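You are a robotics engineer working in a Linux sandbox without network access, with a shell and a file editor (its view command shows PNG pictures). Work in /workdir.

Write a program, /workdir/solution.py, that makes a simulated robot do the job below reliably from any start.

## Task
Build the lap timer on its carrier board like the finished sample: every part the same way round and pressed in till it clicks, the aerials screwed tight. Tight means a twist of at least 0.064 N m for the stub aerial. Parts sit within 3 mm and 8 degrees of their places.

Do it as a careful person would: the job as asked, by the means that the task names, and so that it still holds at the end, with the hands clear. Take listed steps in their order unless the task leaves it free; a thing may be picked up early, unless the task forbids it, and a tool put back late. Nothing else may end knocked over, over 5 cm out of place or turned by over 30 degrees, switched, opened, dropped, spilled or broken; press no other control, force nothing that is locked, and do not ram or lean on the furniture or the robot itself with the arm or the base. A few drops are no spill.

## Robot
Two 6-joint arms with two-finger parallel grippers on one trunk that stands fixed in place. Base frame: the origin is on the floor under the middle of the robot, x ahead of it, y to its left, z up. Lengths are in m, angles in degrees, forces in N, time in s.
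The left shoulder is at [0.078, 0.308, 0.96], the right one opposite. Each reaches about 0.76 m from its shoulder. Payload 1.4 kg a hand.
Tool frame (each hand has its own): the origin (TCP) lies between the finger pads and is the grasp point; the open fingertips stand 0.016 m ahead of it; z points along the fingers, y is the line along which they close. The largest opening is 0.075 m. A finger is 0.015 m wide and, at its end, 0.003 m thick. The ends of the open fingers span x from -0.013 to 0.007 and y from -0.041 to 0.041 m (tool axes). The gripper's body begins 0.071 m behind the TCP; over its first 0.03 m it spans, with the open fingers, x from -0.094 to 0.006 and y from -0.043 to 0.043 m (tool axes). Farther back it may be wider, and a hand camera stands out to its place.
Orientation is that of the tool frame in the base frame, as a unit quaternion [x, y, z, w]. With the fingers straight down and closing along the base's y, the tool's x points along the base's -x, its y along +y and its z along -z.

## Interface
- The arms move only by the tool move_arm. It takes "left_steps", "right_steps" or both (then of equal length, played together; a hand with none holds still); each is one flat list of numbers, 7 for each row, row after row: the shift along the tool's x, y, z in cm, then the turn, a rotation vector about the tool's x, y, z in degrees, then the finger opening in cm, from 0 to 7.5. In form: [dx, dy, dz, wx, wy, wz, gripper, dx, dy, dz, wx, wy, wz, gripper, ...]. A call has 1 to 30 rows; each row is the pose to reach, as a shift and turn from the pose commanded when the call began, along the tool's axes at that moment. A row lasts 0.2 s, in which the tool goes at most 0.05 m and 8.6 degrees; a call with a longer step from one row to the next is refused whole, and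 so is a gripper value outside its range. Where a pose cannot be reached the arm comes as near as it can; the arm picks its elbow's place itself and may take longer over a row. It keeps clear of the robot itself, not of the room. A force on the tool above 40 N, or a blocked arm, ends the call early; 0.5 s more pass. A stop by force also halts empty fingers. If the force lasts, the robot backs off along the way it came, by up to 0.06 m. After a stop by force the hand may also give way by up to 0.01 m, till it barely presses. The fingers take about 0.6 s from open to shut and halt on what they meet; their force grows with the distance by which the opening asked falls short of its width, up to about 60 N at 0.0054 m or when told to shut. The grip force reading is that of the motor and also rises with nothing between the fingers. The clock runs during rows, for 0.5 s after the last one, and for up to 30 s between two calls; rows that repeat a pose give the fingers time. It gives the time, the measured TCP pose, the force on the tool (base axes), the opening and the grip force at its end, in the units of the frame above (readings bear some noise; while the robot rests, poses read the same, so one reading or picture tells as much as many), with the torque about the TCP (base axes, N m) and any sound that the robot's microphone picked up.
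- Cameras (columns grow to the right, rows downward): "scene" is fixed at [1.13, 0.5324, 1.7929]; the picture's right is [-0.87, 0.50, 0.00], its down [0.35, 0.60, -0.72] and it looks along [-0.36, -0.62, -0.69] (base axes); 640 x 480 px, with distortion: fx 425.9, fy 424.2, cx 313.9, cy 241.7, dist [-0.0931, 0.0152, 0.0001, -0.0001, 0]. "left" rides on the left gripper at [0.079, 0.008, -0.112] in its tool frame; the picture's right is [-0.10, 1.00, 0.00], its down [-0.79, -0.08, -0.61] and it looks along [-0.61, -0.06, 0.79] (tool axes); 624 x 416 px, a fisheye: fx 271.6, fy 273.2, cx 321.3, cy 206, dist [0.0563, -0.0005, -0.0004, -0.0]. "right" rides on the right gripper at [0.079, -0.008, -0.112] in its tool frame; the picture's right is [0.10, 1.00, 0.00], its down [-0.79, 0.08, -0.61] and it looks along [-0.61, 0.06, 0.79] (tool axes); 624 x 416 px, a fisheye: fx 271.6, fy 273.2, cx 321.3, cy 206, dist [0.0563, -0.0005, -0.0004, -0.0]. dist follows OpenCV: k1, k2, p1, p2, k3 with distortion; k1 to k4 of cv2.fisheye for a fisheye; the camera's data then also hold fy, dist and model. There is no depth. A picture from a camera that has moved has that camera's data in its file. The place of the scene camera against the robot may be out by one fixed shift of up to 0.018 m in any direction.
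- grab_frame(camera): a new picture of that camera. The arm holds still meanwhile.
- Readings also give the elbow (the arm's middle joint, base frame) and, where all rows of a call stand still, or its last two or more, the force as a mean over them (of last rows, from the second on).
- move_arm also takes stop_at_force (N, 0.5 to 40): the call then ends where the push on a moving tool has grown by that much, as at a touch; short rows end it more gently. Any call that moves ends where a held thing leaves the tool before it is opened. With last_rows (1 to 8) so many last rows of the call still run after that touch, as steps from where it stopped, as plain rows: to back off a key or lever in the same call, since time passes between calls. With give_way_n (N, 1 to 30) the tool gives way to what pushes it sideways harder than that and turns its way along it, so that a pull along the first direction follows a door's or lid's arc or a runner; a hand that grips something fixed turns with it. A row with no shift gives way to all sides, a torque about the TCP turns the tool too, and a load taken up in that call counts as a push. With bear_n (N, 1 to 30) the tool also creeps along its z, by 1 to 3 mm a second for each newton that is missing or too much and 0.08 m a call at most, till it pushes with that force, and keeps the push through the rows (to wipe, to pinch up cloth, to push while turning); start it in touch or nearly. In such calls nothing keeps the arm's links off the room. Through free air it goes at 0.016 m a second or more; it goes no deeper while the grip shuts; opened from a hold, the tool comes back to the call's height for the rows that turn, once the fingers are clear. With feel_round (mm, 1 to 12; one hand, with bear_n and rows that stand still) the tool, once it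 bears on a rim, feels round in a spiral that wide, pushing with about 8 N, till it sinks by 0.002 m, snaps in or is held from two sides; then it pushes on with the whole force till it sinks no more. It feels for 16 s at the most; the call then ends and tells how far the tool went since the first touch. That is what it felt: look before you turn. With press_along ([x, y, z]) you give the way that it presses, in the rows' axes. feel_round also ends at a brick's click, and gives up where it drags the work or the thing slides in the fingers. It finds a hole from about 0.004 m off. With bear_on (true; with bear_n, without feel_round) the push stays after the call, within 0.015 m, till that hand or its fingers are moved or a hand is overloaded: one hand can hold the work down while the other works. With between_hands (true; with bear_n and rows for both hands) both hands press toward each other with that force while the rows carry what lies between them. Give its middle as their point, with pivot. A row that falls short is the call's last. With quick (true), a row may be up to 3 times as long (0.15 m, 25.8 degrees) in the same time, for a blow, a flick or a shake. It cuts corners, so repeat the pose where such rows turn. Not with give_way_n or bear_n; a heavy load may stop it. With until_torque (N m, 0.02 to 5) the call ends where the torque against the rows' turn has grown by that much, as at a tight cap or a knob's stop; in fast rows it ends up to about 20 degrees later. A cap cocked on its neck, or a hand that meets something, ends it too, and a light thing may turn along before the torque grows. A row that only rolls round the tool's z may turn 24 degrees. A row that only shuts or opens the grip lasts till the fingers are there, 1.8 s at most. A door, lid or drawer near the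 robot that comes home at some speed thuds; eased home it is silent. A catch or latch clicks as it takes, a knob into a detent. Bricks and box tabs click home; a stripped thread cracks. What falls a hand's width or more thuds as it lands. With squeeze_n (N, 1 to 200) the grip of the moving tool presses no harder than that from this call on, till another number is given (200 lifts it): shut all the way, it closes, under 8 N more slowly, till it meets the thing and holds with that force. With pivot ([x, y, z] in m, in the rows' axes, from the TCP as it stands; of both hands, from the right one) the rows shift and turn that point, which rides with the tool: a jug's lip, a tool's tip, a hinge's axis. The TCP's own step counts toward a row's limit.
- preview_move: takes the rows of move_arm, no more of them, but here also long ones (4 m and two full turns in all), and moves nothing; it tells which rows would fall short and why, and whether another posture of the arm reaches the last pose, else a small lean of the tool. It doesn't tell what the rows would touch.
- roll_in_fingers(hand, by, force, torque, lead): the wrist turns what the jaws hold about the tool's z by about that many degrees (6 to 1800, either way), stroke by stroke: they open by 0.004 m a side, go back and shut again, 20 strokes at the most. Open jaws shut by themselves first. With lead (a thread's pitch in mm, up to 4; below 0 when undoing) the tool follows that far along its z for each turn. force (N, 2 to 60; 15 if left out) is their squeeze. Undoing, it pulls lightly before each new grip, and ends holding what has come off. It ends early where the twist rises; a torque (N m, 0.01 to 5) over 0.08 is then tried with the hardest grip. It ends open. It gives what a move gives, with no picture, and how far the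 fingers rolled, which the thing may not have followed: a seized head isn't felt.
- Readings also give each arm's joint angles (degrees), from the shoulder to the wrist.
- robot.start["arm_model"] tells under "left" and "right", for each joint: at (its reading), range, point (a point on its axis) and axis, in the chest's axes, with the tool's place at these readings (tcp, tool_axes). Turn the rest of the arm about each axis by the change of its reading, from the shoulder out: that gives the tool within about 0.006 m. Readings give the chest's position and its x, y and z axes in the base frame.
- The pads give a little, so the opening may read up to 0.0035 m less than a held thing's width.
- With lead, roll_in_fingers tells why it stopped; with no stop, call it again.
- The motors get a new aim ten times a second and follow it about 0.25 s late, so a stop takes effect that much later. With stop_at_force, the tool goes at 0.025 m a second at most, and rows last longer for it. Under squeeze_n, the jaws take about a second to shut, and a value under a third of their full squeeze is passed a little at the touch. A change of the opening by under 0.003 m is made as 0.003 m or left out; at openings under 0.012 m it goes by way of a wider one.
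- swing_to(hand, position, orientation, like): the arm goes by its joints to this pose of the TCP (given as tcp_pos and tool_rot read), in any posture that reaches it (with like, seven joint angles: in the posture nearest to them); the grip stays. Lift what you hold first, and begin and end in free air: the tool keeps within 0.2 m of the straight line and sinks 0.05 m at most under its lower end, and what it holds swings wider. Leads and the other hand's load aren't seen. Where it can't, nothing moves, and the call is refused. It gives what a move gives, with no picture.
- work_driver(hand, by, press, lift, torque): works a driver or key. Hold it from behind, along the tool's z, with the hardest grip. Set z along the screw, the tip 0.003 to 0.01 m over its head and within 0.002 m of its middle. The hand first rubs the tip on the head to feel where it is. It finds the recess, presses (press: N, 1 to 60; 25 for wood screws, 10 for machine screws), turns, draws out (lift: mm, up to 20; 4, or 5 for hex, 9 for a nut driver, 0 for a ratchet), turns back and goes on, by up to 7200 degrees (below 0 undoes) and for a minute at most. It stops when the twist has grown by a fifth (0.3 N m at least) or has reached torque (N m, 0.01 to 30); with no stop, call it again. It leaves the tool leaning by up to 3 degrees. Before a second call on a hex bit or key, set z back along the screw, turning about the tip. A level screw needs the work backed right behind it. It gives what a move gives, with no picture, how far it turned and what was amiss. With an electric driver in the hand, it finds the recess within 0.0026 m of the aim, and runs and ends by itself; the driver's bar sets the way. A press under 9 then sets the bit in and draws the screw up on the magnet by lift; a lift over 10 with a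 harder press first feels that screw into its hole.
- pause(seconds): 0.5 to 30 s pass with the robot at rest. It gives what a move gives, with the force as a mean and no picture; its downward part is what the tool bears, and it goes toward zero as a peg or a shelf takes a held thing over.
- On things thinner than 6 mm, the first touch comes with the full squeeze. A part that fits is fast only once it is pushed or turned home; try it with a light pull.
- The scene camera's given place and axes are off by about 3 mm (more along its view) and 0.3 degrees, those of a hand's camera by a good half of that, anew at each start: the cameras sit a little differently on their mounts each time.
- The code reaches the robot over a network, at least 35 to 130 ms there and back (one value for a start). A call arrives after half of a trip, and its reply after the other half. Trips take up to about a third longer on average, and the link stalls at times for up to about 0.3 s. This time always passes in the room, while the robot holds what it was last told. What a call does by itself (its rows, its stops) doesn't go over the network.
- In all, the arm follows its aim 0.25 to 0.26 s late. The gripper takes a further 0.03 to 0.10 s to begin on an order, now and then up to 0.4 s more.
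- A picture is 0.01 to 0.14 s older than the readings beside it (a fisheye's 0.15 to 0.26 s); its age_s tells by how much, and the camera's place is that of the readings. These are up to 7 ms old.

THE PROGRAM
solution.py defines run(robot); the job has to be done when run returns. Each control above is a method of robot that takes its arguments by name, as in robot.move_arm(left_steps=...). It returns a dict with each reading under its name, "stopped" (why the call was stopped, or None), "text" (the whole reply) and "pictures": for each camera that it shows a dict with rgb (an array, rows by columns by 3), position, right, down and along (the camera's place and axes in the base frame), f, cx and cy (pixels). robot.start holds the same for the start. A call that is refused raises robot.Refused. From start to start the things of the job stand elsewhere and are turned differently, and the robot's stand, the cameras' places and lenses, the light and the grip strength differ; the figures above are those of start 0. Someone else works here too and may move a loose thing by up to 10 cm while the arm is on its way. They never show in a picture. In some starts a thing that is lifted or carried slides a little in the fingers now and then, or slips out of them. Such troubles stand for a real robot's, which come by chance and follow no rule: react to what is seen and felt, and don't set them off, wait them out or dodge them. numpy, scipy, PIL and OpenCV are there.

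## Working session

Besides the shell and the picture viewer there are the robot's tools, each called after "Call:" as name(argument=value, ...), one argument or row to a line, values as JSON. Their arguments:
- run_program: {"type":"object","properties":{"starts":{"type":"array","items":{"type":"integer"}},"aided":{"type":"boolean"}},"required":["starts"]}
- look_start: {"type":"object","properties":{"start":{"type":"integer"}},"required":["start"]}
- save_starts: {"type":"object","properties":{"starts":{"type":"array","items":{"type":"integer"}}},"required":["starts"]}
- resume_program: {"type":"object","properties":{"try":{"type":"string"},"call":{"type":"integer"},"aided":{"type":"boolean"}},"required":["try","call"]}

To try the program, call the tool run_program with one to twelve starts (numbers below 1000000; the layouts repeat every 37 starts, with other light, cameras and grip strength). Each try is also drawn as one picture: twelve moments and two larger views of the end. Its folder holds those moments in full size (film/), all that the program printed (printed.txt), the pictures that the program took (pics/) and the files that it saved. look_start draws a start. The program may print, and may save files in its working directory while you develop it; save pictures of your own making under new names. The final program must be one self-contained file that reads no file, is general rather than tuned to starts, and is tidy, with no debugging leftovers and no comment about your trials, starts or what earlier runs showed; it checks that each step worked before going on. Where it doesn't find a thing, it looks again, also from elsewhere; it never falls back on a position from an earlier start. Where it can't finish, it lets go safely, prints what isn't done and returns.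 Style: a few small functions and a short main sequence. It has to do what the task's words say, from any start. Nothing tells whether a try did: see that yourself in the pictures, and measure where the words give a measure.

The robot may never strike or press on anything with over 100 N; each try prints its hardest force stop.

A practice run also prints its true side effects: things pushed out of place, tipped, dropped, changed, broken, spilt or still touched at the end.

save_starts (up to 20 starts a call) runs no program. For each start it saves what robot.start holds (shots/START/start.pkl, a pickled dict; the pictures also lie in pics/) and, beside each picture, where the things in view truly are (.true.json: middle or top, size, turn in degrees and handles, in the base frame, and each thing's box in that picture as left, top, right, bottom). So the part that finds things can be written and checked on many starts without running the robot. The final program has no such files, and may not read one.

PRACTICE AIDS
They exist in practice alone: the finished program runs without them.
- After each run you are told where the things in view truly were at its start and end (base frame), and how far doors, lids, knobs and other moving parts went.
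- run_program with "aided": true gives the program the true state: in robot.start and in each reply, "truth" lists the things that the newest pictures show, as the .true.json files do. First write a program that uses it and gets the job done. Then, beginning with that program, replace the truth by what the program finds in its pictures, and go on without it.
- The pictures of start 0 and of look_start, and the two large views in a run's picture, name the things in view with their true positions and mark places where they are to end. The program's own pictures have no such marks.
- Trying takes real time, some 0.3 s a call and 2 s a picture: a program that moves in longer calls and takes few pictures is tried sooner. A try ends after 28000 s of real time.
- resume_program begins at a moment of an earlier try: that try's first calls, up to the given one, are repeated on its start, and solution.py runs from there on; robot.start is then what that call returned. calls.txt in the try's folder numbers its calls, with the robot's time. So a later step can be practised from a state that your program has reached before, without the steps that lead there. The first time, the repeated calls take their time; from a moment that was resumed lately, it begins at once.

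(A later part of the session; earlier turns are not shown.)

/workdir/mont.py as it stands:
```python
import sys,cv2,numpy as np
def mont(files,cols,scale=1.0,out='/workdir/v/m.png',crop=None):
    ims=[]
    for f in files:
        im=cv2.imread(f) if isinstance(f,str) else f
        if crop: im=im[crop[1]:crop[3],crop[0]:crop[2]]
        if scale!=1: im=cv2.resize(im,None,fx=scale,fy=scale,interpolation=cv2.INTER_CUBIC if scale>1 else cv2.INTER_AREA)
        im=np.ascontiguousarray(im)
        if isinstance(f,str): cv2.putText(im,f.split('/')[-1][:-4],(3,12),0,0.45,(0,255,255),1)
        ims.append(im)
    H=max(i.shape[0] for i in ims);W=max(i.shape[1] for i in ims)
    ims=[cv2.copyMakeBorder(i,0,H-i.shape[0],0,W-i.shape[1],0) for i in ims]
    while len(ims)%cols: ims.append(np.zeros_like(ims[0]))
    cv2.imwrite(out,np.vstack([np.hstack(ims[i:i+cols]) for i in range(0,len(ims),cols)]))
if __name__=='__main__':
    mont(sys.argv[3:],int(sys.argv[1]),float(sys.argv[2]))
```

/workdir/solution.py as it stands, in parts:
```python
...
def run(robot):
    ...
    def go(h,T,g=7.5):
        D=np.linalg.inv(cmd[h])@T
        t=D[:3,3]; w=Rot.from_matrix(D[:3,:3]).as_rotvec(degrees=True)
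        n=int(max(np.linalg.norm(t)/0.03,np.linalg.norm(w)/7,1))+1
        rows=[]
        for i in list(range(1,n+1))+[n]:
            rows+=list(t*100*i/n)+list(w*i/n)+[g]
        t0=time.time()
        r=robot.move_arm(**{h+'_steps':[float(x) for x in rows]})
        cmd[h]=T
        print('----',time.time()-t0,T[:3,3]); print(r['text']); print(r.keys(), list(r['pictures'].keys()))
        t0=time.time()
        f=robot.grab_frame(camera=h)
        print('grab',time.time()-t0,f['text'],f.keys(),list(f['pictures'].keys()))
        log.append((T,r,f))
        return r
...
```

View /workdir/v/m.png

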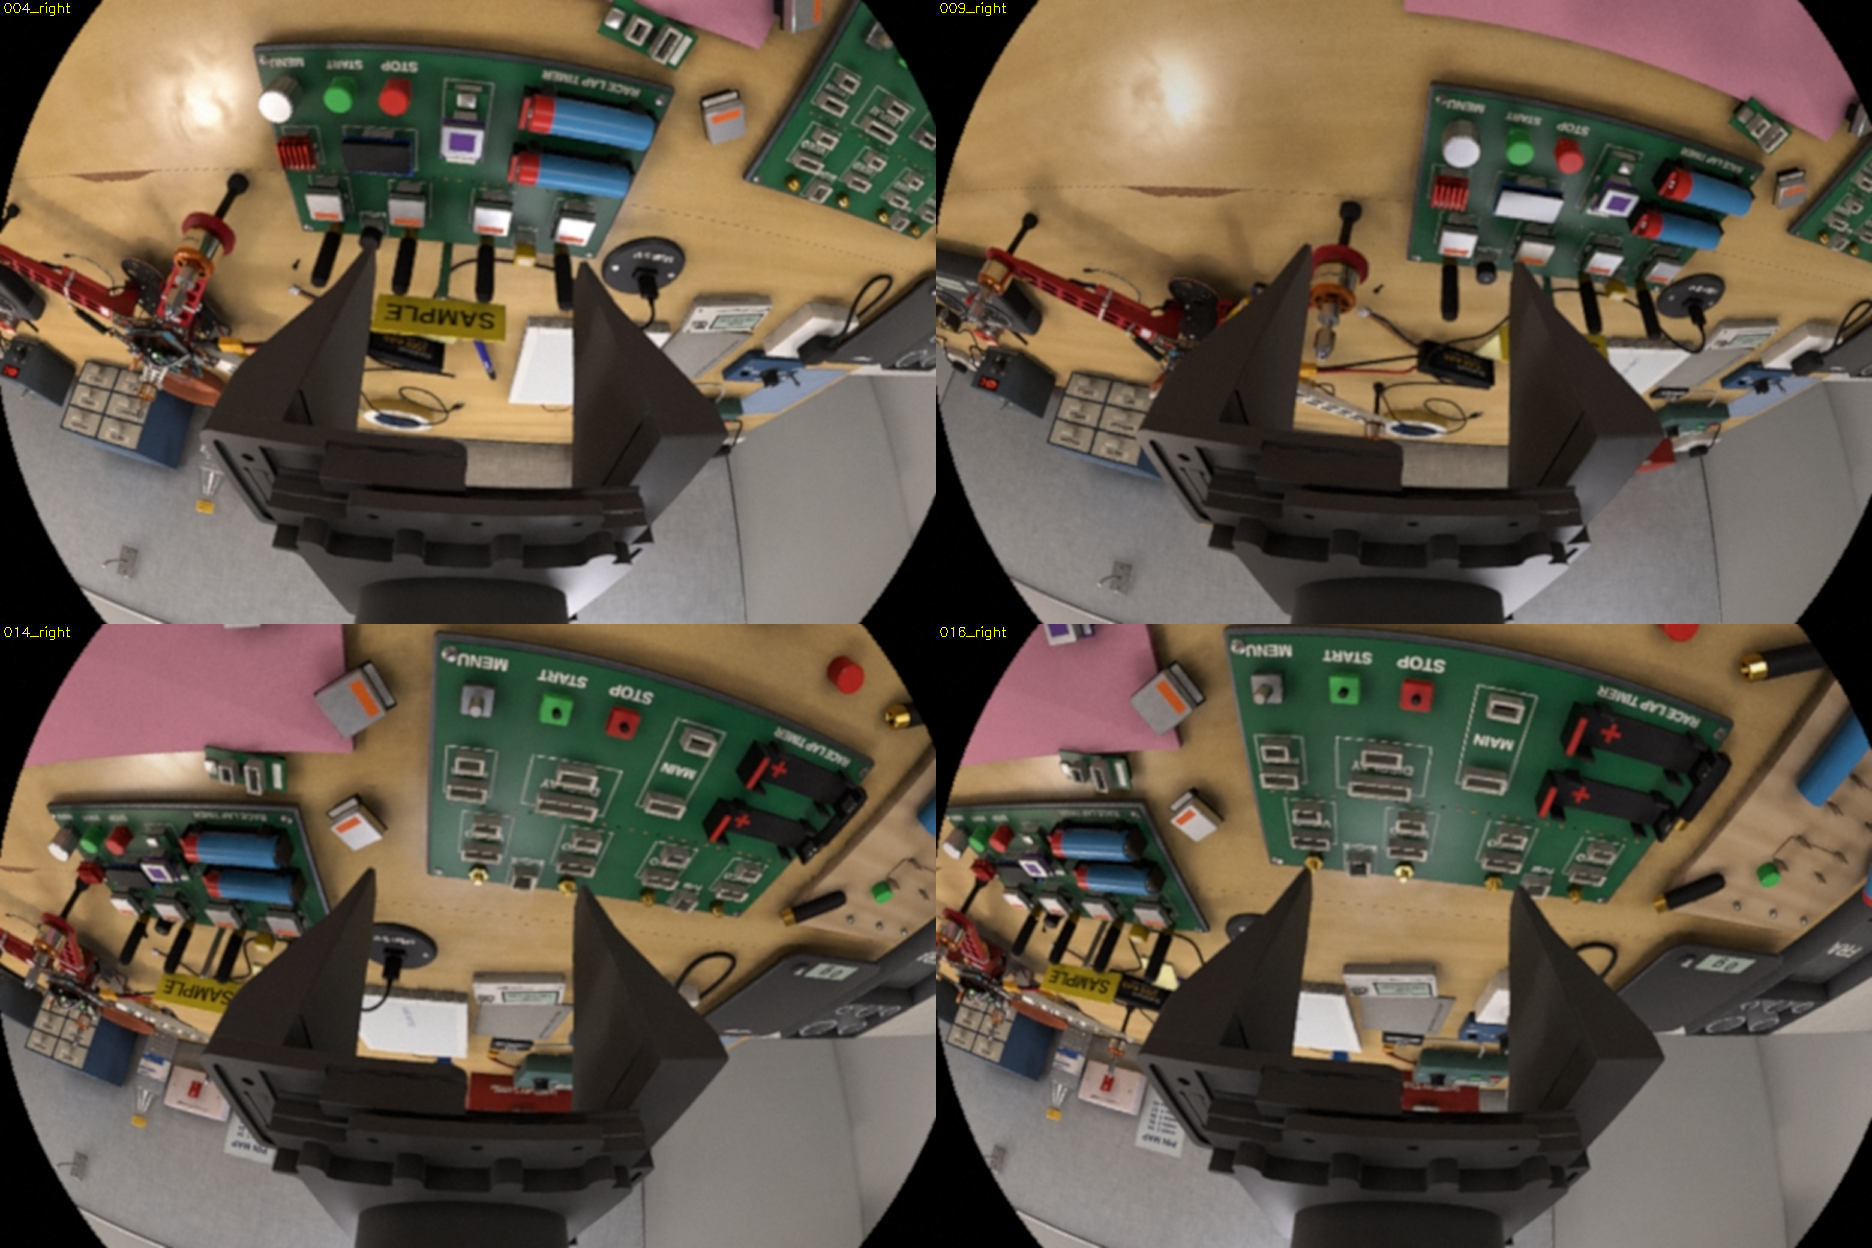

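```bash
cd /workdir; cat > common_dev.py <<'E'
import json,pickle,numpy as np
def truth(s):
    T={}
    for c in ['scene','left','right']:
        for t in json.load(open(f'/workdir/shots/{s}/pics/000_{c}.true.json'))['things']:
            T[(t['name'],tuple(t['centre']))]=t
    return list(T.values())
def start(s): return pickle.load(open(f'/workdir/shots/{s}/start.pkl','rb'))
E
python3 - <<'E'
from common_dev import *
import collections
D=collections.defaultdict(list)
for s in range(37):
    for t in truth(s): D[t['name']].append(t)
for n,L in D.items():
    c=np.array([t['centre'] for t in L])
    print(n,L[0]['size'],len(L),'x',c[:,0].min(),c[:,0].max(),'y',c[:,1].min(),c[:,1].max())
    print('   tilt',sorted(collections.Counter(t['tilt'] for t in L).items()))
    print('   z',sorted(collections.Counter(tuple(t['foot_top_z']) for t in L).items()))
    r=np.minimum(np.hypot(c[:,0]-.06,c[:,1]-.3),np.hypot(c[:,0]-.06,c[:,1]+.3))
    print('   r',np.percentile(r,[0,10,50,75,90,100]).round(3))
print(set(k for L in D.values() for t in L for k in t))
E
```

```text
video receiver module [0.024, 0.028, 0.015] 148 x 0.287 0.709 y -0.568 0.216
   tilt [(0, 130), (8, 1), (17, 15), (25, 1), (44, 1)]
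   z [((0.755, 0.785), 1), ((0.757, 0.783), 1), ((0.759, 0.778), 1), ((0.759, 0.782), 15), ((0.76, 0.775), 93), ((0.766, 0.781), 37)]
   r [0.232 0.327 0.425 0.473 0.526 0.679]
green processor module [0.022, 0.048, 0.015] 37 x 0.31 0.654 y -0.533 0.095
   tilt [(0, 33), (5, 1), (6, 1), (9, 2)]
   z [((0.759, 0.782), 2), ((0.76, 0.775), 13), ((0.76, 0.778), 1), ((0.763, 0.782), 1), ((0.766, 0.781), 20)]
   r [0.296 0.34  0.43  0.508 0.534 0.613]
purple logger module [0.022, 0.024, 0.013] 37 x 0.339 0.619 y -0.424 0.076
   tilt [(0, 32), (21, 1), (22, 3), (39, 1)]
   z [((0.755, 0.782), 1), ((0.759, 0.78), 4), ((0.76, 0.773), 19), ((0.766, 0.779), 13)]
   r [0.29  0.319 0.414 0.48  0.498 0.57 ]
blue display module [0.04, 0.026, 0.014] 37 x 0.297 0.664 y -0.539 0.086
   tilt [(0, 31), (5, 1), (8, 1), (14, 1), (16, 1), (17, 1), (19, 1)]
   z [((0.756, 0.782), 2), ((0.758, 0.778), 1), ((0.758, 0.781), 1), ((0.759, 0.776), 1), ((0.759, 0.781), 1), ((0.76, 0.774), 20), ((0.766, 0.78), 11)]
   r [0.241 0.311 0.432 0.506 0.525 0.647]
red power module [0.02, 0.024, 0.016] 37 x 0.285 0.655 y -0.528 0.124
   tilt [(0, 33), (22, 1), (41, 1), (94, 2)]
   z [((0.758, 0.788), 1), ((0.759, 0.78), 2), ((0.759, 0.783), 1), ((0.76, 0.776), 23), ((0.766, 0.782), 10)]
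   r [0.248 0.307 0.407 0.476 0.506 0.609]
round buzzer [0.016, 0.016, 0.017] 37 x 0.311 0.561 y -0.537 0.047
   tilt [(0, 37)]
   z [((0.76, 0.777), 22), ((0.766, 0.783), 15)]
   r [0.263 0.349 0.418 0.459 0.49  0.538]
yellow fuse [0.014, 0.012, 0.02] 37 x 0.282 0.68 y -0.523 0.011
   tilt [(66, 1), (69, 1), (90, 34), (103, 1)]
   z [((0.758, 0.777), 1), ((0.758, 0.78), 1), ((0.76, 0.772), 17), ((0.76, 0.782), 1), ((0.766, 0.778), 17)]
   r [0.238 0.326 0.406 0.471 0.5   0.635]
round cell [0.065, 0.018, 0.018] 74 x 0.312 0.685 y -0.006 0.469
   tilt [(0, 65), (2, 2), (3, 2), (11, 1), (17, 1), (101, 1), (157, 1), (172, 1)]
   z [((0.739, 0.76), 1), ((0.757, 0.781), 1), ((0.759, 0.78), 2), ((0.759, 0.796), 1), ((0.76, 0.778), 19), ((0.77, 0.788), 36), ((0.77, 0.791), 3), ((0.77, 0.792), 1), ((0.772, 0.79), 10)]
   r [0.28  0.346 0.443 0.487 0.533 0.625]
stub aerial [0.013, 0.013, 0.05] 148 x 0.297 0.703 y -0.135 0.506
   tilt [(73, 1), (74, 1), (75, 1), (78, 1), (84, 1), (86, 2), (89, 1), (90, 134), (92, 1), (94, 2), (95, 1), (101, 1), (108, 1)]
   z [((0.735, 0.751), 1), ((0.756, 0.783), 1), ((0.757, 0.775), 9), ((0.757, 0.776), 1), ((0.757, 0.786), 1), ((0.757, 0.788), 1), ((0.757, 0.789), 1), ((0.758, 0.774), 16), ((0.758, 0.787), 1), ((0.759, 0.783), 1), ((0.76, 0.773), 35), ((0.766, 0.783), 1), ((0.767, 0.785), 1), ((0.767, 0.786), 2), ((0.767, 0.788), 1), ((0.768, 0.784), 36), ((0.768, 0.788), 1), ((0.769, 0.784), 3), ((0.769, 0.786), 2), ((0.77, 0.783), 26), ((0.77, 0.785), 1), ((0.77, 0.786), 5), ((0.772, 0.785), 1)]
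   r [0.247 0.339 0.432 0.511 0.551 0.656]
{'tilt', 'name', 'size', 'yaw', 'foot_top_z', 'box', 'centre'}
```

```bash
cd /workdir; cat >> common_dev.py <<'E'
import cv2
def proj(p,P):
    d=np.asarray(P,float)-np.asarray(p['position'])
    x=d@np.asarray(p['right']);y=d@np.asarray(p['down']);z=d@np.asarray(p['along'])
    k=p['dist']
    if p['model']=='fisheye':
        r=np.hypot(x,y)+1e-12;t=np.arctan2(r,z);t2=t*t
        s=t*(1+t2*(k[0]+t2*(k[1]+t2*(k[2]+t2*k[3]))))/r
        u,v=x*s,y*s
    else:
        x=x/z;y=y/z;r2=x*x+y*y;s=1+r2*(k[0]+r2*(k[1]+r2*k[4]))
        u=x*s+2*k[2]*x*y+k[3]*(r2+2*x*x);v=y*s+k[2]*(r2+2*y*y)+2*k[3]*x*y
    return np.stack([u*p['f']+p['cx'],v*p['fy']+p['cy']],-1)
def ortho(p,x0,x1,y0,y1,z,res):
    xs=np.arange(x1,x0,-res);ys=np.arange(y1,y0,-res)
    X,Y=np.meshgrid(xs,ys,indexing='ij')
    uv=proj(p,np.stack([X,Y,np.full_like(X,z)],-1)).astype(np.float32)
    return cv2.remap(np.ascontiguousarray(p['rgb'][:,:,::-1]),uv[...,0],uv[...,1],cv2.INTER_CUBIC)
E
python3 - <<'E'
from common_dev import *
from mont import mont
ims=[]
for s in range(37):
    p=start(s)['pictures']['scene']
    res=0.0026
    im=ortho(p,0.22,0.82,-0.62,0.58,0.768,res)
    for y in (.3,-.3):
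        c=(int((0.58-y)/res),int((0.82-0.06)/res))
        cv2.circle(im,c,int(0.488/res),(0,255,255),1);cv2.circle(im,c,int(0.6/res),(0,0,255),1)
    cv2.putText(im,str(s),(3,15),0,0.6,(255,255,0),2)
    ims.append(im)
mont(ims[:36],4,1.0)
E
```

```text
(no output)
```

View /workdir/v/m.png

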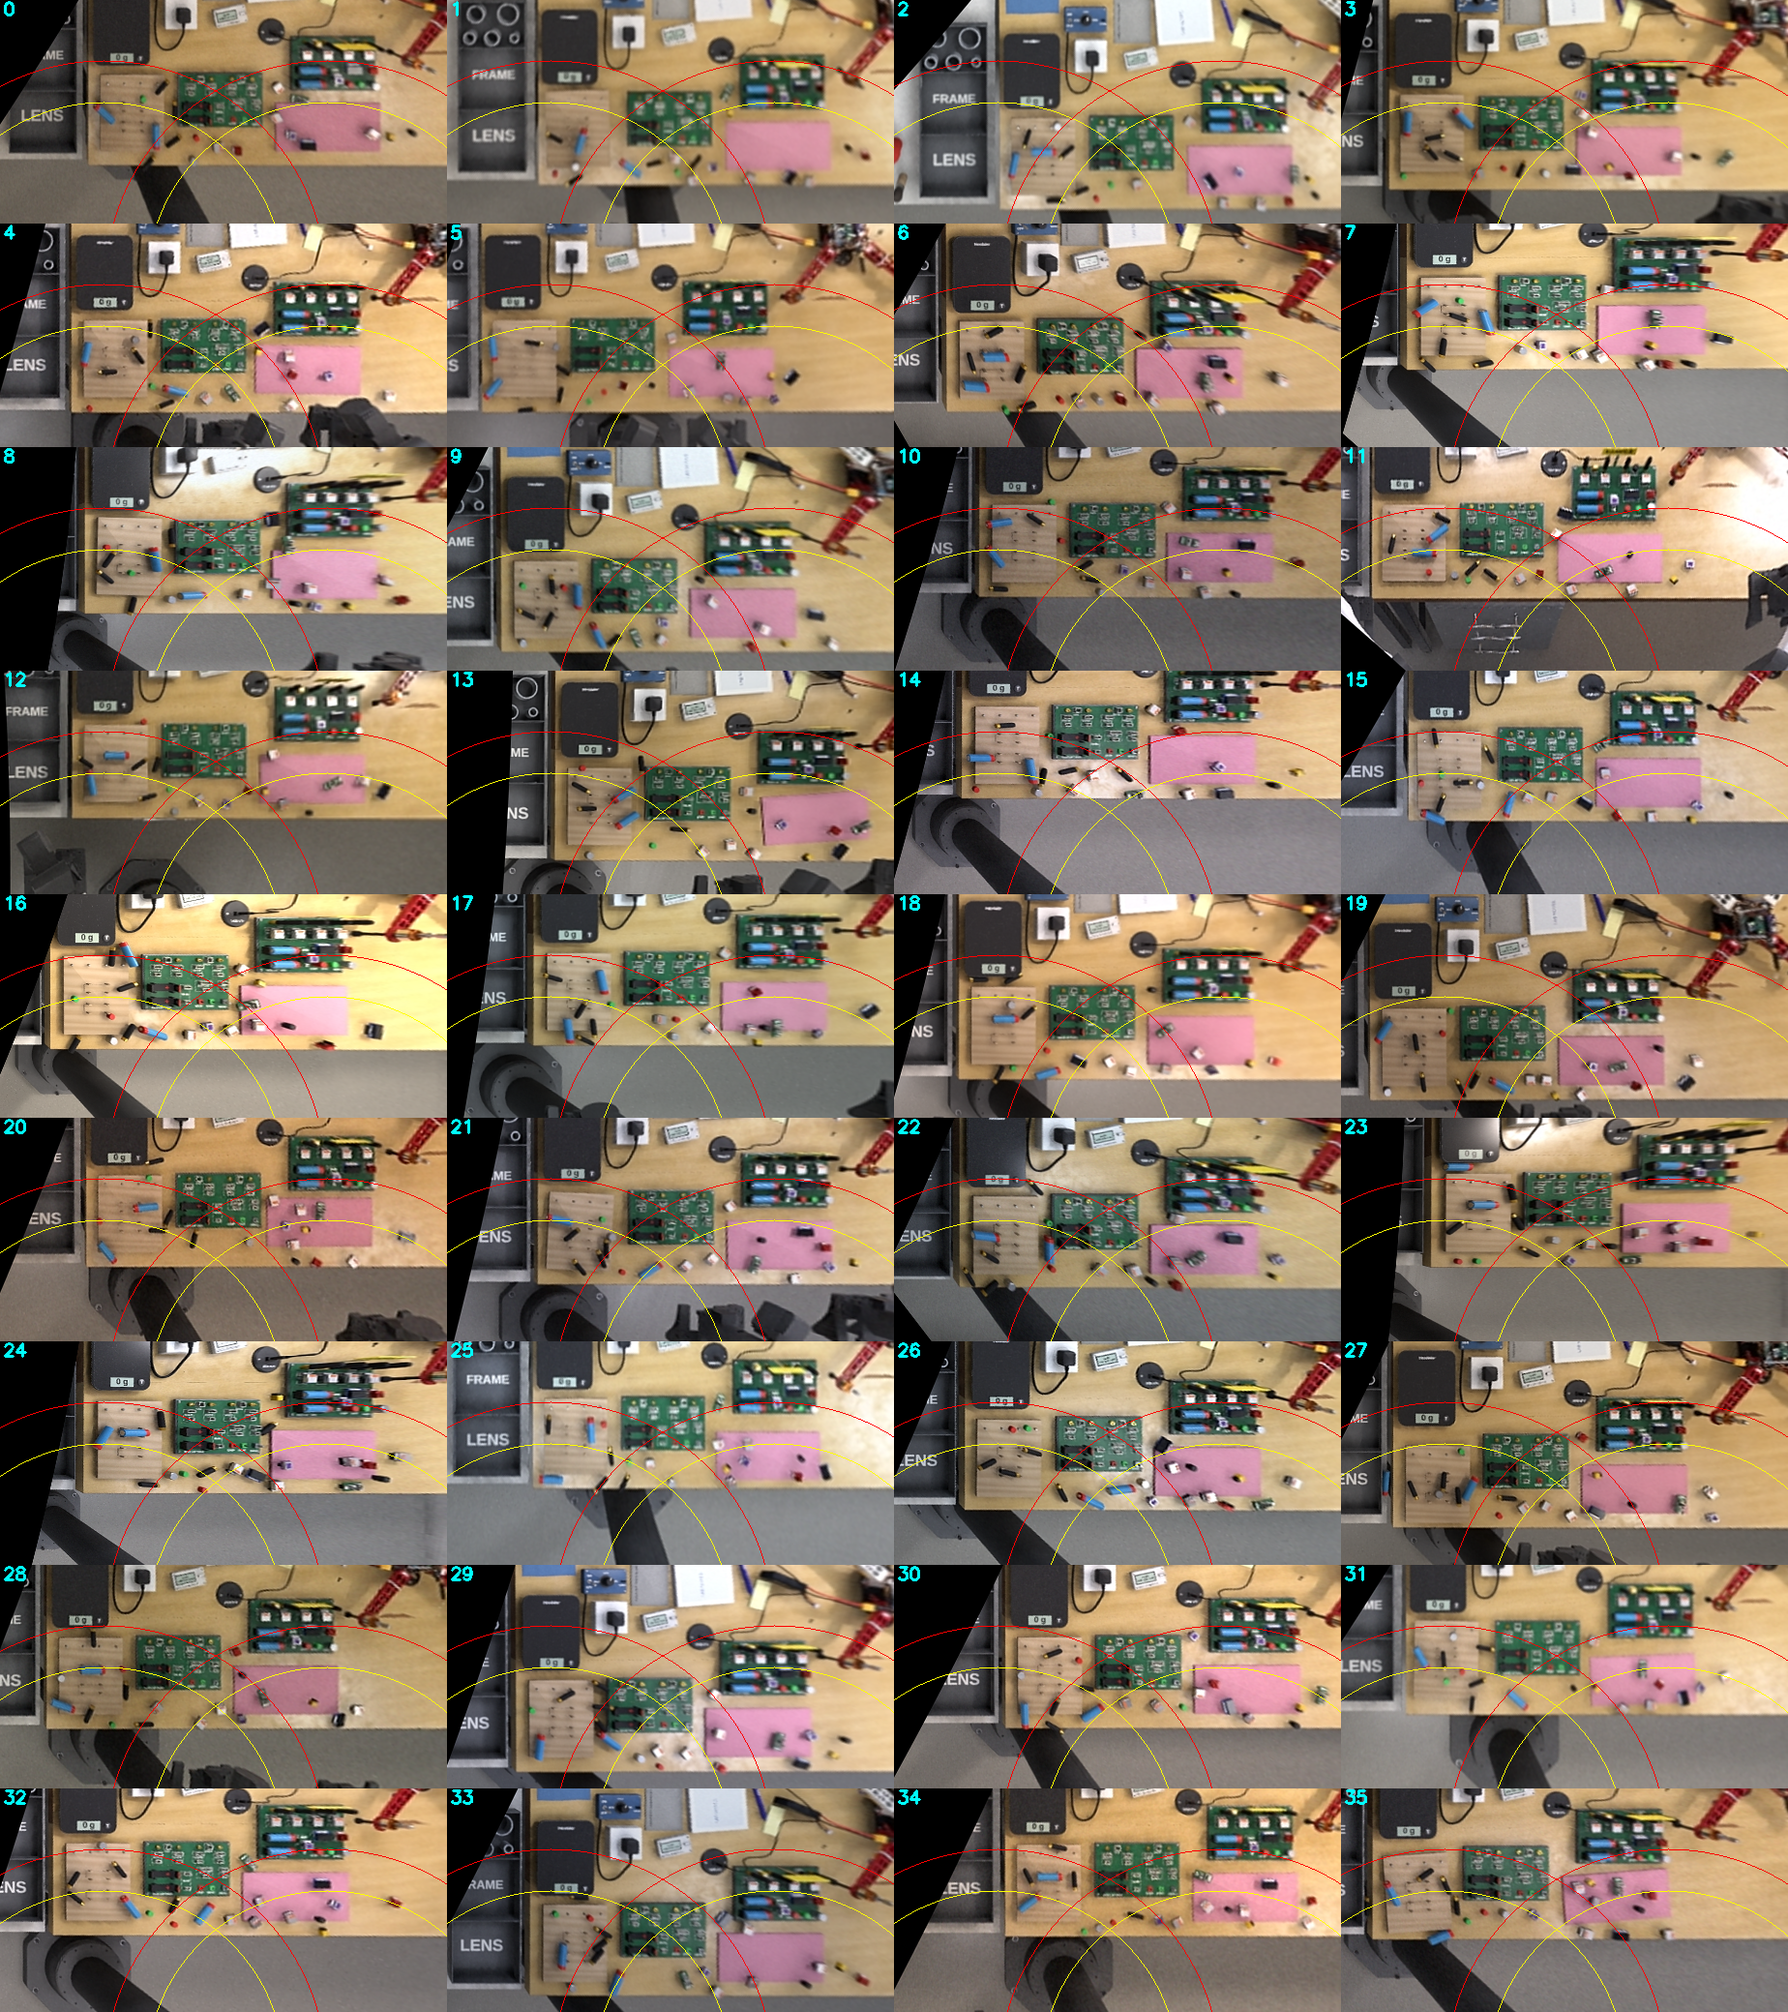

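```bash
cd /workdir; python3 - <<'E'
from common_dev import *
from scipy.spatial.transform import Rotation as Rot
np.set_printoptions(precision=4,suppress=True)
def fk(m,q):
    T=np.eye(4);out=[]
    for i in range(7):
        a=np.array(m['axis'][i]);p=np.array(m['point'][i])
        out.append((T[:3,:3]@p+T[:3,3],T[:3,:3]@a))
        if i==2: continue
        R=Rot.from_rotvec(a/np.linalg.norm(a)*np.radians(q[i]-m['at'][i])).as_matrix()
        S=np.eye(4);S[:3,:3]=R;S[:3,3]=p-R@p;T=T@S
    E=np.eye(4);E[:3,:3]=np.array(m['tool_axes']).T;E[:3,3]=m['tcp']
    return T@E,out
for s in (0,5,9):
  for h in ('left','right'):
    m=start(s)['arm_model'][h]
    T,o=fk(m,[0,0,0,90,90,90,0])
    print(s,h,[ (p.round(4).tolist(),a.round(2).tolist()) for i,(p,a) in enumerate(o) if i!=2] if s==0 else [p.round(4).tolist() for i,(p,a) in enumerate(o) if i!=2]);print(T[:3].round(4).tolist())
for s in range(0,37,3):
    d=start(s);print(d['left_tcp_pos'],d['right_tcp_pos'],d['left_tool_rot'],[ (d['pictures'][c]['f'],d['pictures'][c]['fy'],d['pictures'][c]['cx'],d['pictures'][c]['cy'],d['pictures'][c]['dist'][0]) for c in ('left','right')])
    for h in ('left','right'):
        R=Rot.from_quat(d[h+'_tool_rot']).as_matrix();p=d['pictures'][h]
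        print('    ',R.T@(p['position']-np.array(d[h+'_tcp_pos'])),R.T@p['right'],R.T@p['along'])
E
```

```text
0 left [([0.06, 0.3, -0.0409], [0.0, 0.0, -1.0]), ([0.08, 0.3, -0.0], [-0.0, 1.0, 0.0]), ([0.08, 0.3, 0.264], [-0.0, 1.0, 0.0]), ([0.325, 0.3, 0.3241], [-0.0, 1.0, -0.0]), ([0.3645, 0.3, 0.2501], [1.0, 0.0, 0.0]), ([0.325, 0.3, 0.2148], [-0.0, 0.0, 1.0])]
[[-1.0, -0.0001, 0.0001, 0.281], [-0.0001, 1.0, -0.0001, 0.3], [-0.0001, -0.0001, -1.0, 0.0837]]
0 right [([0.06, -0.3, -0.0409], [0.0, 0.0, 1.0]), ([0.08, -0.3, -0.0], [0.0, 1.0, 0.0]), ([0.08, -0.3, 0.264], [0.0, 1.0, 0.0]), ([0.3251, -0.3, 0.324], [0.0, 1.0, -0.0]), ([0.3645, -0.3, 0.2501], [-1.0, 0.0, -0.0]), ([0.325, -0.3, 0.2147], [0.0, 0.0, -1.0])]
[[-1.0, 0.0001, 0.0001, 0.2811], [0.0001, 1.0, 0.0, -0.3], [-0.0001, 0.0, -1.0, 0.0837]]
5 left [[0.06, 0.3, -0.0409], [0.08, 0.3, 0.0], [0.08, 0.3, 0.264], [0.325, 0.3, 0.324], [0.3645, 0.3, 0.25], [0.325, 0.3, 0.2147]]
[[-1.0, 0.0, 0.0, 0.281], [0.0, 1.0, -0.0, 0.3], [-0.0, -0.0, -1.0, 0.0837]]
5 right [[0.06, -0.3, -0.0409], [0.08, -0.3, 0.0], [0.08, -0.3, 0.264], [0.3251, -0.3, 0.324], [0.3645, -0.2999, 0.25], [0.325, -0.3, 0.2147]]
[[-1.0, -0.0, 0.0, 0.281], [-0.0, 1.0, -0.0, -0.3], [-0.0, -0.0, -1.0, 0.0837]]
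9 left [[0.06, 0.3, -0.0409], [0.08, 0.3, 0.0], [0.08, 0.3, 0.264], [0.3251, 0.2999, 0.324], [0.3646, 0.2999, 0.25], [0.325, 0.3, 0.2147]]
[[-1.0, 0.0001, -0.0, 0.2811], [0.0, 1.0, -0.0, 0.3], [0.0, -0.0, -1.0, 0.0837]]
9 right [[0.06, -0.3, -0.0409], [0.08, -0.3, 0.0], [0.08, -0.2999, 0.264], [0.325, -0.3, 0.324], [0.3645, -0.3, 0.25], [0.325, -0.3, 0.2147]]
[[-1.0, -0.0001, 0.0001, 0.281], [-0.0001, 1.0, 0.0, -0.3], [-0.0001, 0.0, -1.0, 0.0837]]
[0.2891, 0.4179, 0.9753] [0.3433, -0.1957, 0.977] [0.001, 1.0, 0.006, -0.003] [(271.6, 273.2, 321.3, 206.0, np.float64(0.0563)), (271.6, 273.2, 321.3, 206.0, np.float64(0.0563))]
     [ 0.0791  0.0079 -0.1119] [-0.0986  0.9952 -0.0005] [-0.6096 -0.0601  0.7905]
     [ 0.079  -0.0079 -0.1126] [ 0.0951  0.9955 -0.0009] [-0.6093  0.0589  0.7908]
[0.2921, 0.4136, 0.9761] [0.335, -0.2083, 0.9771] [0.0, 1.0, 0.007, -0.001] [(271.6, 273.2, 321.3, 206.0, np.float64(0.0563)), (271.6, 273.2, 321.3, 206.0, np.float64(0.0563))]
     [ 0.0787  0.0072 -0.1121] [-0.0976  0.9953  0.0012] [-0.6103 -0.0607  0.7899]
     [ 0.0788 -0.0077 -0.1128] [ 0.0977  0.9952 -0.0005] [-0.6095  0.0603  0.7906]
[0.2963, 0.1507, 0.9775] [0.2812, -0.4356, 1.0252] [0.001, 1.0, -0.002, -0.003] [(271.6, 273.2, 321.3, 206.0, np.float64(0.0563)), (271.6, 273.2, 321.3, 206.0, np.float64(0.0563))]
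     [ 0.0787  0.0082 -0.1122] [-0.0967  0.9953 -0.0007] [-0.6109 -0.0589  0.7895]
     [ 0.0795 -0.0079 -0.1124] [ 0.0988  0.9951 -0.0008] [-0.6106  0.0613  0.7895]
[0.3476, 0.2949, 0.9773] [0.3039, -0.3867, 0.9743] [0.0, 1.0, -0.003, -0.001] [(271.6, 273.2, 321.3, 206.0, np.float64(0.0563)), (271.6, 273.2, 321.3, 206.0, np.float64(0.0563))]
     [ 0.0788  0.0078 -0.1119] [-0.0984  0.9951 -0.0016] [-0.6097 -0.0591  0.7905]
     [ 0.0794 -0.0076 -0.1123] [ 0.0958  0.9954 -0.0004] [-0.6097  0.0589  0.7904]
[0.2641, 0.4641, 0.997] [0.2605, -0.4639, 0.9752] [0.001, 1.0, 0.006, 0.001] [(271.6, 273.2, 321.3, 206.0, np.float64(0.0563)), (271.6, 273.2, 321.3, 206.0, np.float64(0.0563))]
     [ 0.0789  0.0082 -0.1121] [-0.0969  0.9953 -0.0015] [-0.6102 -0.0583  0.7901]
     [ 0.0792 -0.0077 -0.1125] [0.0968 0.9953 0.0001] [-0.6101  0.0592  0.7901]
[0.248, 0.4779, 1.0077] [0.3201, -0.0957, 0.9772] [0.001, 1.0, 0.005, 0.0] [(271.6, 273.2, 321.3, 206.0, np.float64(0.0563)), (271.6, 273.2, 321.3, 206.0, np.float64(0.0563))]
     [ 0.0791  0.0076 -0.1123] [-0.0979  0.9953 -0.0006] [-0.6099 -0.0594  0.7902]
     [ 0.0788 -0.0077 -0.1126] [0.0964 0.9953 0.0011] [-0.6091  0.0581  0.791 ]
[0.2497, 0.4775, 0.9767] [0.2722, -0.4463, 0.9754] [0.0, 1.0, 0.005, 0.0] [(271.6, 273.2, 321.3, 206.0, np.float64(0.0563)), (271.6, 273.2, 321.3, 206.0, np.float64(0.0563))]
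     [ 0.0791  0.007  -0.1119] [-0.0975  0.9953 -0.0003] [-0.6094 -0.0595  0.7906]
     [ 0.0787 -0.0079 -0.1122] [ 0.0965  0.9954 -0.0003] [-0.6093  0.0595  0.7908]
[0.3167, 0.1038, 0.9777] [0.3323, -0.2148, 0.9774] [0.002, 1.0, -0.002, 0.0] [(271.6, 273.2, 321.3, 206.0, np.float64(0.0563)), (271.6, 273.2, 321.3, 206.0, np.float64(0.0563))]
     [ 0.0789  0.0077 -0.1121] [-0.0965  0.9954  0.0011] [-0.6095 -0.0599  0.7906]
     [ 0.0791 -0.0081 -0.1123] [0.098  0.9952 0.0019] [-0.6099  0.0585  0.7903]
[0.2972, 0.4074, 0.9776] [0.3327, -0.211, 0.9772] [-0.002, 1.0, 0.008, 0.002] [(271.6, 273.2, 321.3, 206.0, np.float64(0.0563)), (271.6, 273.2, 321.3, 206.0, np.float64(0.0563))]
     [ 0.0786  0.0075 -0.1125] [-0.098   0.9953 -0.0011] [-0.6074 -0.059   0.7922]
     [ 0.0788 -0.0075 -0.1125] [ 0.0967  0.9953 -0.0007] [-0.609   0.0597  0.7909]
[0.3333, 0.2121, 0.9772] [0.3013, -0.1393, 0.9769] [-0.001, 1.0, 0.001, 0.0] [(271.6, 273.2, 321.3, 206.0, np.float64(0.0563)), (271.6, 273.2, 321.3, 206.0, np.float64(0.0563))]
     [ 0.0784  0.0081 -0.1123] [-0.0987  0.9951  0.0013] [-0.6079 -0.0613  0.7916]
     [ 0.0792 -0.0078 -0.1125] [ 0.097   0.9953 -0.0008] [-0.6087  0.06    0.7913]
[0.3012, 0.4007, 0.9763] [0.3095, -0.3056, 0.9776] [-0.001, 1.0, 0.007, 0.003] [(271.6, 273.2, 321.3, 206.0, np.float64(0.0563)), (271.6, 273.2, 321.3, 206.0, np.float64(0.0563))]
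     [ 0.079   0.0082 -0.1123] [-0.0975  0.9953  0.0005] [-0.6075 -0.06    0.792 ]
     [ 0.0792 -0.0077 -0.1125] [0.0963 0.9954 0.0004] [-0.6087  0.0587  0.7913]
[0.2799, 0.436, 0.9751] [0.298, -0.1503, 0.9772] [-0.001, 1.0, 0.006, 0.0] [(271.6, 273.2, 321.3, 206.0, np.float64(0.0563)), (271.6, 273.2, 321.3, 206.0, np.float64(0.0563))]
     [ 0.0788  0.007  -0.112 ] [-0.0976  0.9952 -0.0011] [-0.6092 -0.0589  0.7909]
     [ 0.0785 -0.0076 -0.1123] [0.099  0.9951 0.0008] [-0.6093  0.06    0.7907]
[0.3025, 0.3967, 0.9786] [0.3402, -0.2699, 0.9775] [-0.003, 1.0, 0.007, 0.003] [(271.6, 273.2, 321.3, 206.0, np.float64(0.0563)), (271.6, 273.2, 321.3, 206.0, np.float64(0.0563))]
     [ 0.0791  0.0083 -0.1122] [-0.0988  0.9952 -0.0017] [-0.6098 -0.0593  0.7903]
     [ 0.0791 -0.0079 -0.1126] [ 0.0984  0.9951 -0.0004] [-0.6114  0.0609  0.7889]
```

```bash
cd /workdir; python3 - <<'E'
from common_dev import *
out={}
for s in range(37):
    p=start(s)['pictures']['scene']
    res=0.002
    im=ortho(p,0.25,0.85,-0.55,0.4,0.768,res).astype(float)+8
    g=((im[...,1]>1.12*im[...,2])&(im[...,1]>1.02*im[...,0])).astype(np.float32)
    k=lambda w,h: cv2.blur(g,(int(w/res),int(h/res)))*int(w/res)*int(h/res)
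    sc=2*k(.23,.15)-k(.26,.18)
    sc[:,int((0.4+0.14)/res):]=-1e9
    i,j=np.unravel_index(sc.argmax(),sc.shape)
    x,y=0.85-i*res,0.4-j*res
    r=[min(np.hypot(x+.062-.06,y+dy-sg*.3) for sg in (1,-1)) for dy in (-.085,-.03,.03,.085)]
    out[s]=(x,y)
    print(s,round(x,3),round(y,3),'aerial r',np.round(r,3))
json.dump(out,open('boards.json','w'))
E
```

```text
0 0.556 -0.008 aerial r [0.595 0.616 0.623 0.601]
1 0.506 -0.014 aerial r [0.546 0.569 0.582 0.557]
2 0.44 -0.054 aerial r [0.47  0.492 0.521 0.517]
3 0.494 0.1 aerial r [0.572 0.547 0.524 0.509]
4 0.496 0.036 aerial r [0.558 0.578 0.55  0.529]
5 0.498 0.14 aerial r [0.557 0.535 0.517 0.506]
6 0.494 0.08 aerial r [0.577 0.555 0.531 0.514]
7 0.61 0.038 aerial r [0.662 0.678 0.654 0.637]
8 0.556 -0.004 aerial r [0.597 0.618 0.622 0.599]
9 0.45 0.078 aerial r [0.539 0.518 0.491 0.472]
10 0.6 -0.006 aerial r [0.637 0.657 0.662 0.641]
11 0.602 0.152 aerial r [0.647 0.63  0.615 0.607]
12 0.61 0.036 aerial r [0.661 0.679 0.655 0.638]
13 0.494 -0.064 aerial r [0.518 0.537 0.563 0.569]
14 0.66 0.042 aerial r [0.71  0.722 0.7   0.684]
15 0.596 0.048 aerial r [0.653 0.661 0.638 0.621]
16 0.586 0.082 aerial r [0.659 0.638 0.617 0.603]
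17 0.596 -0.01 aerial r [0.632 0.652 0.66  0.639]
18 0.508 0.05 aerial r [0.575 0.582 0.555 0.536]
19 0.45 0.146 aerial r [0.511 0.488 0.469 0.457]
20 0.602 -0.004 aerial r [0.64  0.66  0.663 0.642]
21 0.556 -0.02 aerial r [0.591 0.611 0.629 0.605]
22 0.542 0.04 aerial r [0.601 0.616 0.591 0.571]
23 0.604 -0.028 aerial r [0.634 0.653 0.675 0.653]
24 0.594 -0.006 aerial r [0.632 0.652 0.657 0.636]
25 0.604 0.004 aerial r [0.644 0.665 0.662 0.642]
26 0.546 0.03 aerial r [0.6   0.625 0.598 0.578]
27 0.502 0.086 aerial r [0.586 0.56  0.537 0.52 ]
28 0.56 0.104 aerial r [0.628 0.606 0.586 0.573]
29 0.448 0.038 aerial r [0.516 0.536 0.506 0.484]
30 0.562 -0.074 aerial r [0.581 0.597 0.619 0.634]
31 0.602 0.056 aerial r [0.662 0.663 0.641 0.625]
32 0.608 0.08 aerial r [0.678 0.659 0.639 0.625]
33 0.444 0.002 aerial r [0.496 0.522 0.52  0.494]
34 0.606 -0.068 aerial r [0.626 0.641 0.662 0.671]
35 0.596 0.14 aerial r [0.646 0.627 0.612 0.603]
36 0.548 -0.064 aerial r [0.57  0.587 0.611 0.617]
```

```bash
cd /workdir; cat > lib0.py <<'E'
import numpy as np, time, pickle
from scipy.spatial.transform import Rotation as Rot
np.set_printoptions(precision=4,suppress=True,linewidth=160)
SIDE={'left':1,'right':-1}
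def rot(axis,deg): return Rot.from_euler(axis,deg,degrees=True).as_matrix()
def frame(R,p):
    T=np.eye(4);T[:3,:3]=R;T[:3,3]=p;return T
DOWN=np.diag([-1.,1,-1])
def grip(p,yaw=0,pitch=0,roll=0): return frame(rot('z',yaw)@rot('y',-pitch)@rot('z',roll)@DOWN,p)
inv=np.linalg.inv
def fk(h,q):
    s=SIDE[h];q=list(q)
    if len(q)==7: del q[2]
    R=rot('z',-s*q[0]);p=np.array([.06,.3*s,.96])+R@[.02,0,0]
    R=R@rot('y',q[1]);p=p+R@[0,0,.264]
    R=R@rot('y',q[2]-90);p=p+R@[.245,0,.06]
    R=R@rot('y',q[3]-90);p=p+R@[0,0,-.074]
    R=R@rot('x',s*(q[4]-90))@rot('z',s*q[5])
    return frame(R@DOWN,p+R@[-.044,0,-.1663])
def ik(h,T):
    s=SIDE[h];w=T[:3,3]+T[:3,:3]@[-.044,0,-.1663]-[.06,.3*s,.96]
    az=np.arctan2(w[1],w[0]);R=rot('z',-np.degrees(az))@T[:3,:3]@DOWN
    ph,al,be=Rot.from_matrix(R).as_euler('YXZ')
    r=np.hypot(w[0],w[1])-.02+.074*np.sin(ph);z=w[2]+.074*np.cos(ph)
    d=np.hypot(r,z);L1,L2=.264,np.hypot(.245,.06)
    e=np.arccos(np.clip((d*d-L1*L1-L2*L2)/(2*L1*L2),-1,1))
    q2=np.arctan2(r,z)-np.arctan2(L2*np.sin(e),L1+L2*np.cos(e))
    q3=e+np.arctan2(.06,.245);q4=ph-q2-q3+np.pi
    return np.degrees([-s*az,q2,q3,q4,np.pi/2+s*al,s*be]),L1+L2-d
def pose(r,h): return frame(Rot.from_quat(r[h+'_tool_rot']).as_matrix(),r[h+'_tcp_pos'])
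class Bot:
    def __init__(s,robot):
        s.r=robot;s.last=robot.start;s.log=[];s.g={h:round(robot.start[h+'_grip_width']*100,1) for h in SIDE}
        s.g={h:min(7.5,v) for h,v in s.g.items()}
        s.cmd={h:pose(robot.start,h) for h in SIDE}
    def pose(s,h): return pose(s.last,h)
    def show(s,h,tag=''):
        r=s.last;E=inv(s.cmd[h])@s.pose(h)
        extra={k:v for k,v in r.items() if k not in('text','truth','pictures','time','chest position','chest axes') and not k.startswith(('left_','right_')) and 'joints allow' not in k and v is not None}
        print(f"{tag} t={r['time']} p={r[h+'_tcp_pos']} err={(np.array(r[h+'_tcp_pos'])-s.cmd[h][:3,3]).round(4)} {Rot.from_matrix(E[:3,:3]).as_rotvec(degrees=True).round(1)} F={r[h+'_contact_force']} M={r[h+'_ft_torque']} w={r[h+'_grip_width']} gf={r[h+'_grip_force']}",extra or '')
    def go(s,h,*Ts,g=None,v=0.03,w=7,hold=1,tag='',**kw):
        if g is not None: s.g[h]=g
        rows=[];A=s.cmd[h];C=inv(A)
        for T in Ts:
            D=inv(A)@T;t=D[:3,3];wv=Rot.from_matrix(D[:3,:3]).as_rotvec()
            n=int(max(np.linalg.norm(t)/v,np.degrees(np.linalg.norm(wv))/w))+1
            for i in range(1,n+1): rows.append(A@frame(Rot.from_rotvec(wv*i/n).as_matrix(),t*i/n))
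            A=T
        rows+=[A]*hold
        for k in range(0,len(rows),30):
            C=inv(s.cmd[h]);flat=[]
            for T in rows[k:k+30]:
                D=C@T;flat+=[*(D[:3,3]*100),*Rot.from_matrix(D[:3,:3]).as_rotvec(degrees=True),s.g[h]]
            s.last=s.r.move_arm(**{h+'_steps':[float(x) for x in flat]},**kw)
            s.cmd[h]=T
            s.show(h,tag)
            if s.last['stopped'] or any('out of reach' in k for k in s.last) or 'bear_n' in kw:
                s.cmd[h]=s.pose(h);break
        return s.last
    def look(s,h,tag=''):
        f=s.r.grab_frame(camera=h)
        s.log.append(dict(h=h,tag=tag,pic=f['pictures'][h],read={k:v for k,v in s.last.items() if k!='pictures'},cmd=s.cmd.get(h),truth=f.get('truth')))
        return f['pictures'][h]
    def save(s): pickle.dump(s.log,open('log.pkl','wb'))
def aim_cam(h,cam,yaw,pitch,roll=0):
    T=grip([0,0,0],yaw,pitch,roll);T[:3,3]=np.array(cam)-T[:3,:3]@[.079,.008*SIDE[h],-.112];return T
E
python3 - <<'E'
from lib0 import *
import pickle
L=pickle.load(open('runs/003_start0/log.pkl','rb'))
for T,r,f in L[::3]+L[-1:]:
  for h in SIDE:
    P=pose(r,h);print(h,ik(h,P)[0].round(1),r[h+'_joint angles'],(fk(h,r[h+'_joint angles'])-P)[:3,3])
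E
```

```text
left [-22.9   5.5  99.9  74.6  90.8 -23. ] [-22.9, 5.5, 0.0, 99.9, 74.5, 90.7, -23.0] [ 0.0005 -0.0001  0.0001]
right [-0.1 42.8 52.3 64.8 90.1  0.2] [-0.1, 42.9, 0.0, 52.0, 65.0, 90.1, 0.2] [0.0002 0.0004 0.0001]
left [-22.9   5.5  99.9  74.6  90.8 -23. ] [-22.9, 5.5, 0.0, 99.9, 74.5, 90.7, -23.0] [ 0.0005 -0.0001  0.0001]
right [-12.4  60.8  33.7  65.3  86.2 -11.5] [-12.4, 61.1, 0.0, 33.3, 65.6, 86.1, -11.5] [-0.0001  0.0001 -0.0007]
left [-22.9   5.5  99.9  74.6  90.8 -23. ] [-22.9, 5.5, 0.0, 99.9, 74.5, 90.7, -23.0] [ 0.0005 -0.0001  0.0001]
right [ 31.2  72.6  17.8  72.5 100.3  29.5] [31.1, 72.4, 0.0, 18.4, 72.2, 100.2, 29.5] [ 0.0003 -0.0006 -0.0006]
left [-22.9   5.5  99.9  74.6  90.8 -23. ] [-22.9, 5.5, 0.0, 99.9, 74.5, 90.7, -23.0] [ 0.0005 -0.0001  0.0001]
right [-26.8  41.1  80.1  49.3  85.6 -26.2] [-26.8, 41.0, 0.0, 80.2, 49.2, 85.5, -26.2] [-0.0003  0.0001 -0.0001]
left [18.6 49.8 67.6 62.2 90.1 18.7] [18.6, 49.9, 0.0, 67.3, 62.4, 90.1, 18.6] [ 0.0002 -0.0004  0.0001]
right [-26.8  41.1  80.1  49.3  85.6 -26.2] [-26.8, 41.0, 0.0, 80.1, 49.2, 85.5, -26.2] [ 0.0002 -0.0001  0.0004]
```

```bash
cd /workdir; cat > solution.py <<'E'
import sys; sys.path.insert(0,'/workdir')
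from lib0 import *
def run(robot):
    b=Bot(robot); bx,by=0.444,0.002
    for h in ('right','left'):
        s=SIDE[h]
        views=[]
        for (dx,dy,z,yaw,pitch,roll) in [
            (-.04,.06,.86,0,-20,0),(-.06,.02,.81,0,-20,0),(-.04,.08,.81,0,-30,0),(0,.08,.81,0,-10,0),(-.03,.0,.81,0,0,0),(.02,.0,.81,0,10,0),(.05,.06,.81,0,0,0),
            (.07,.06,.81,0,20,0),(.07,-.03,.81,0,30,0),(.0,-.05,.81,0,20,0),(-.03,.05,.81,0,20,0),(.03,.03,.81,0,35,0),
            (.03,.03,.81,-45,20,0),(.04,.0,.81,-80,10,0),(-.02,.0,.81,-80,0,0),(-.02,.08,.81,-90,0,0),(.05,.08,.81,-90,10,0),(.03,.07,.81,-130,0,0),(.03,.07,.83,-60,0,0),
            (.03,.07,.81,45,0,0),(.04,.07,.81,80,0,0),(-.03,.07,.81,80,-10,0),(0,.08,.86,0,0,0)]:
            T=grip([bx+dx,by+s*dy,z],s*yaw,pitch,roll)
            q,m=ik(h,T)
            if m<0.003 or abs(q[3])>87 or abs(q[5])>117: print('skip',h,dx,dy,yaw,pitch,q,m);continue
            if not views: 
                U=T.copy();U[2,3]=0.93;b.go(h,U)
            views.append(T)
            b.go(h,T);b.look(h)
        if h=='right':
            b.go(h,grip([.35,-.3,.93]))
    b.save()
    h='left'
    b.go(h,grip([bx+.03,by+.135,.82],0,0),g=0);b.look(h)
    b.go(h,grip([bx+.03,by+.135,.76],0,0),v=0.005,stop_at_force=5);b.look(h)
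    b.save()
E
```

```text
(no output)
```

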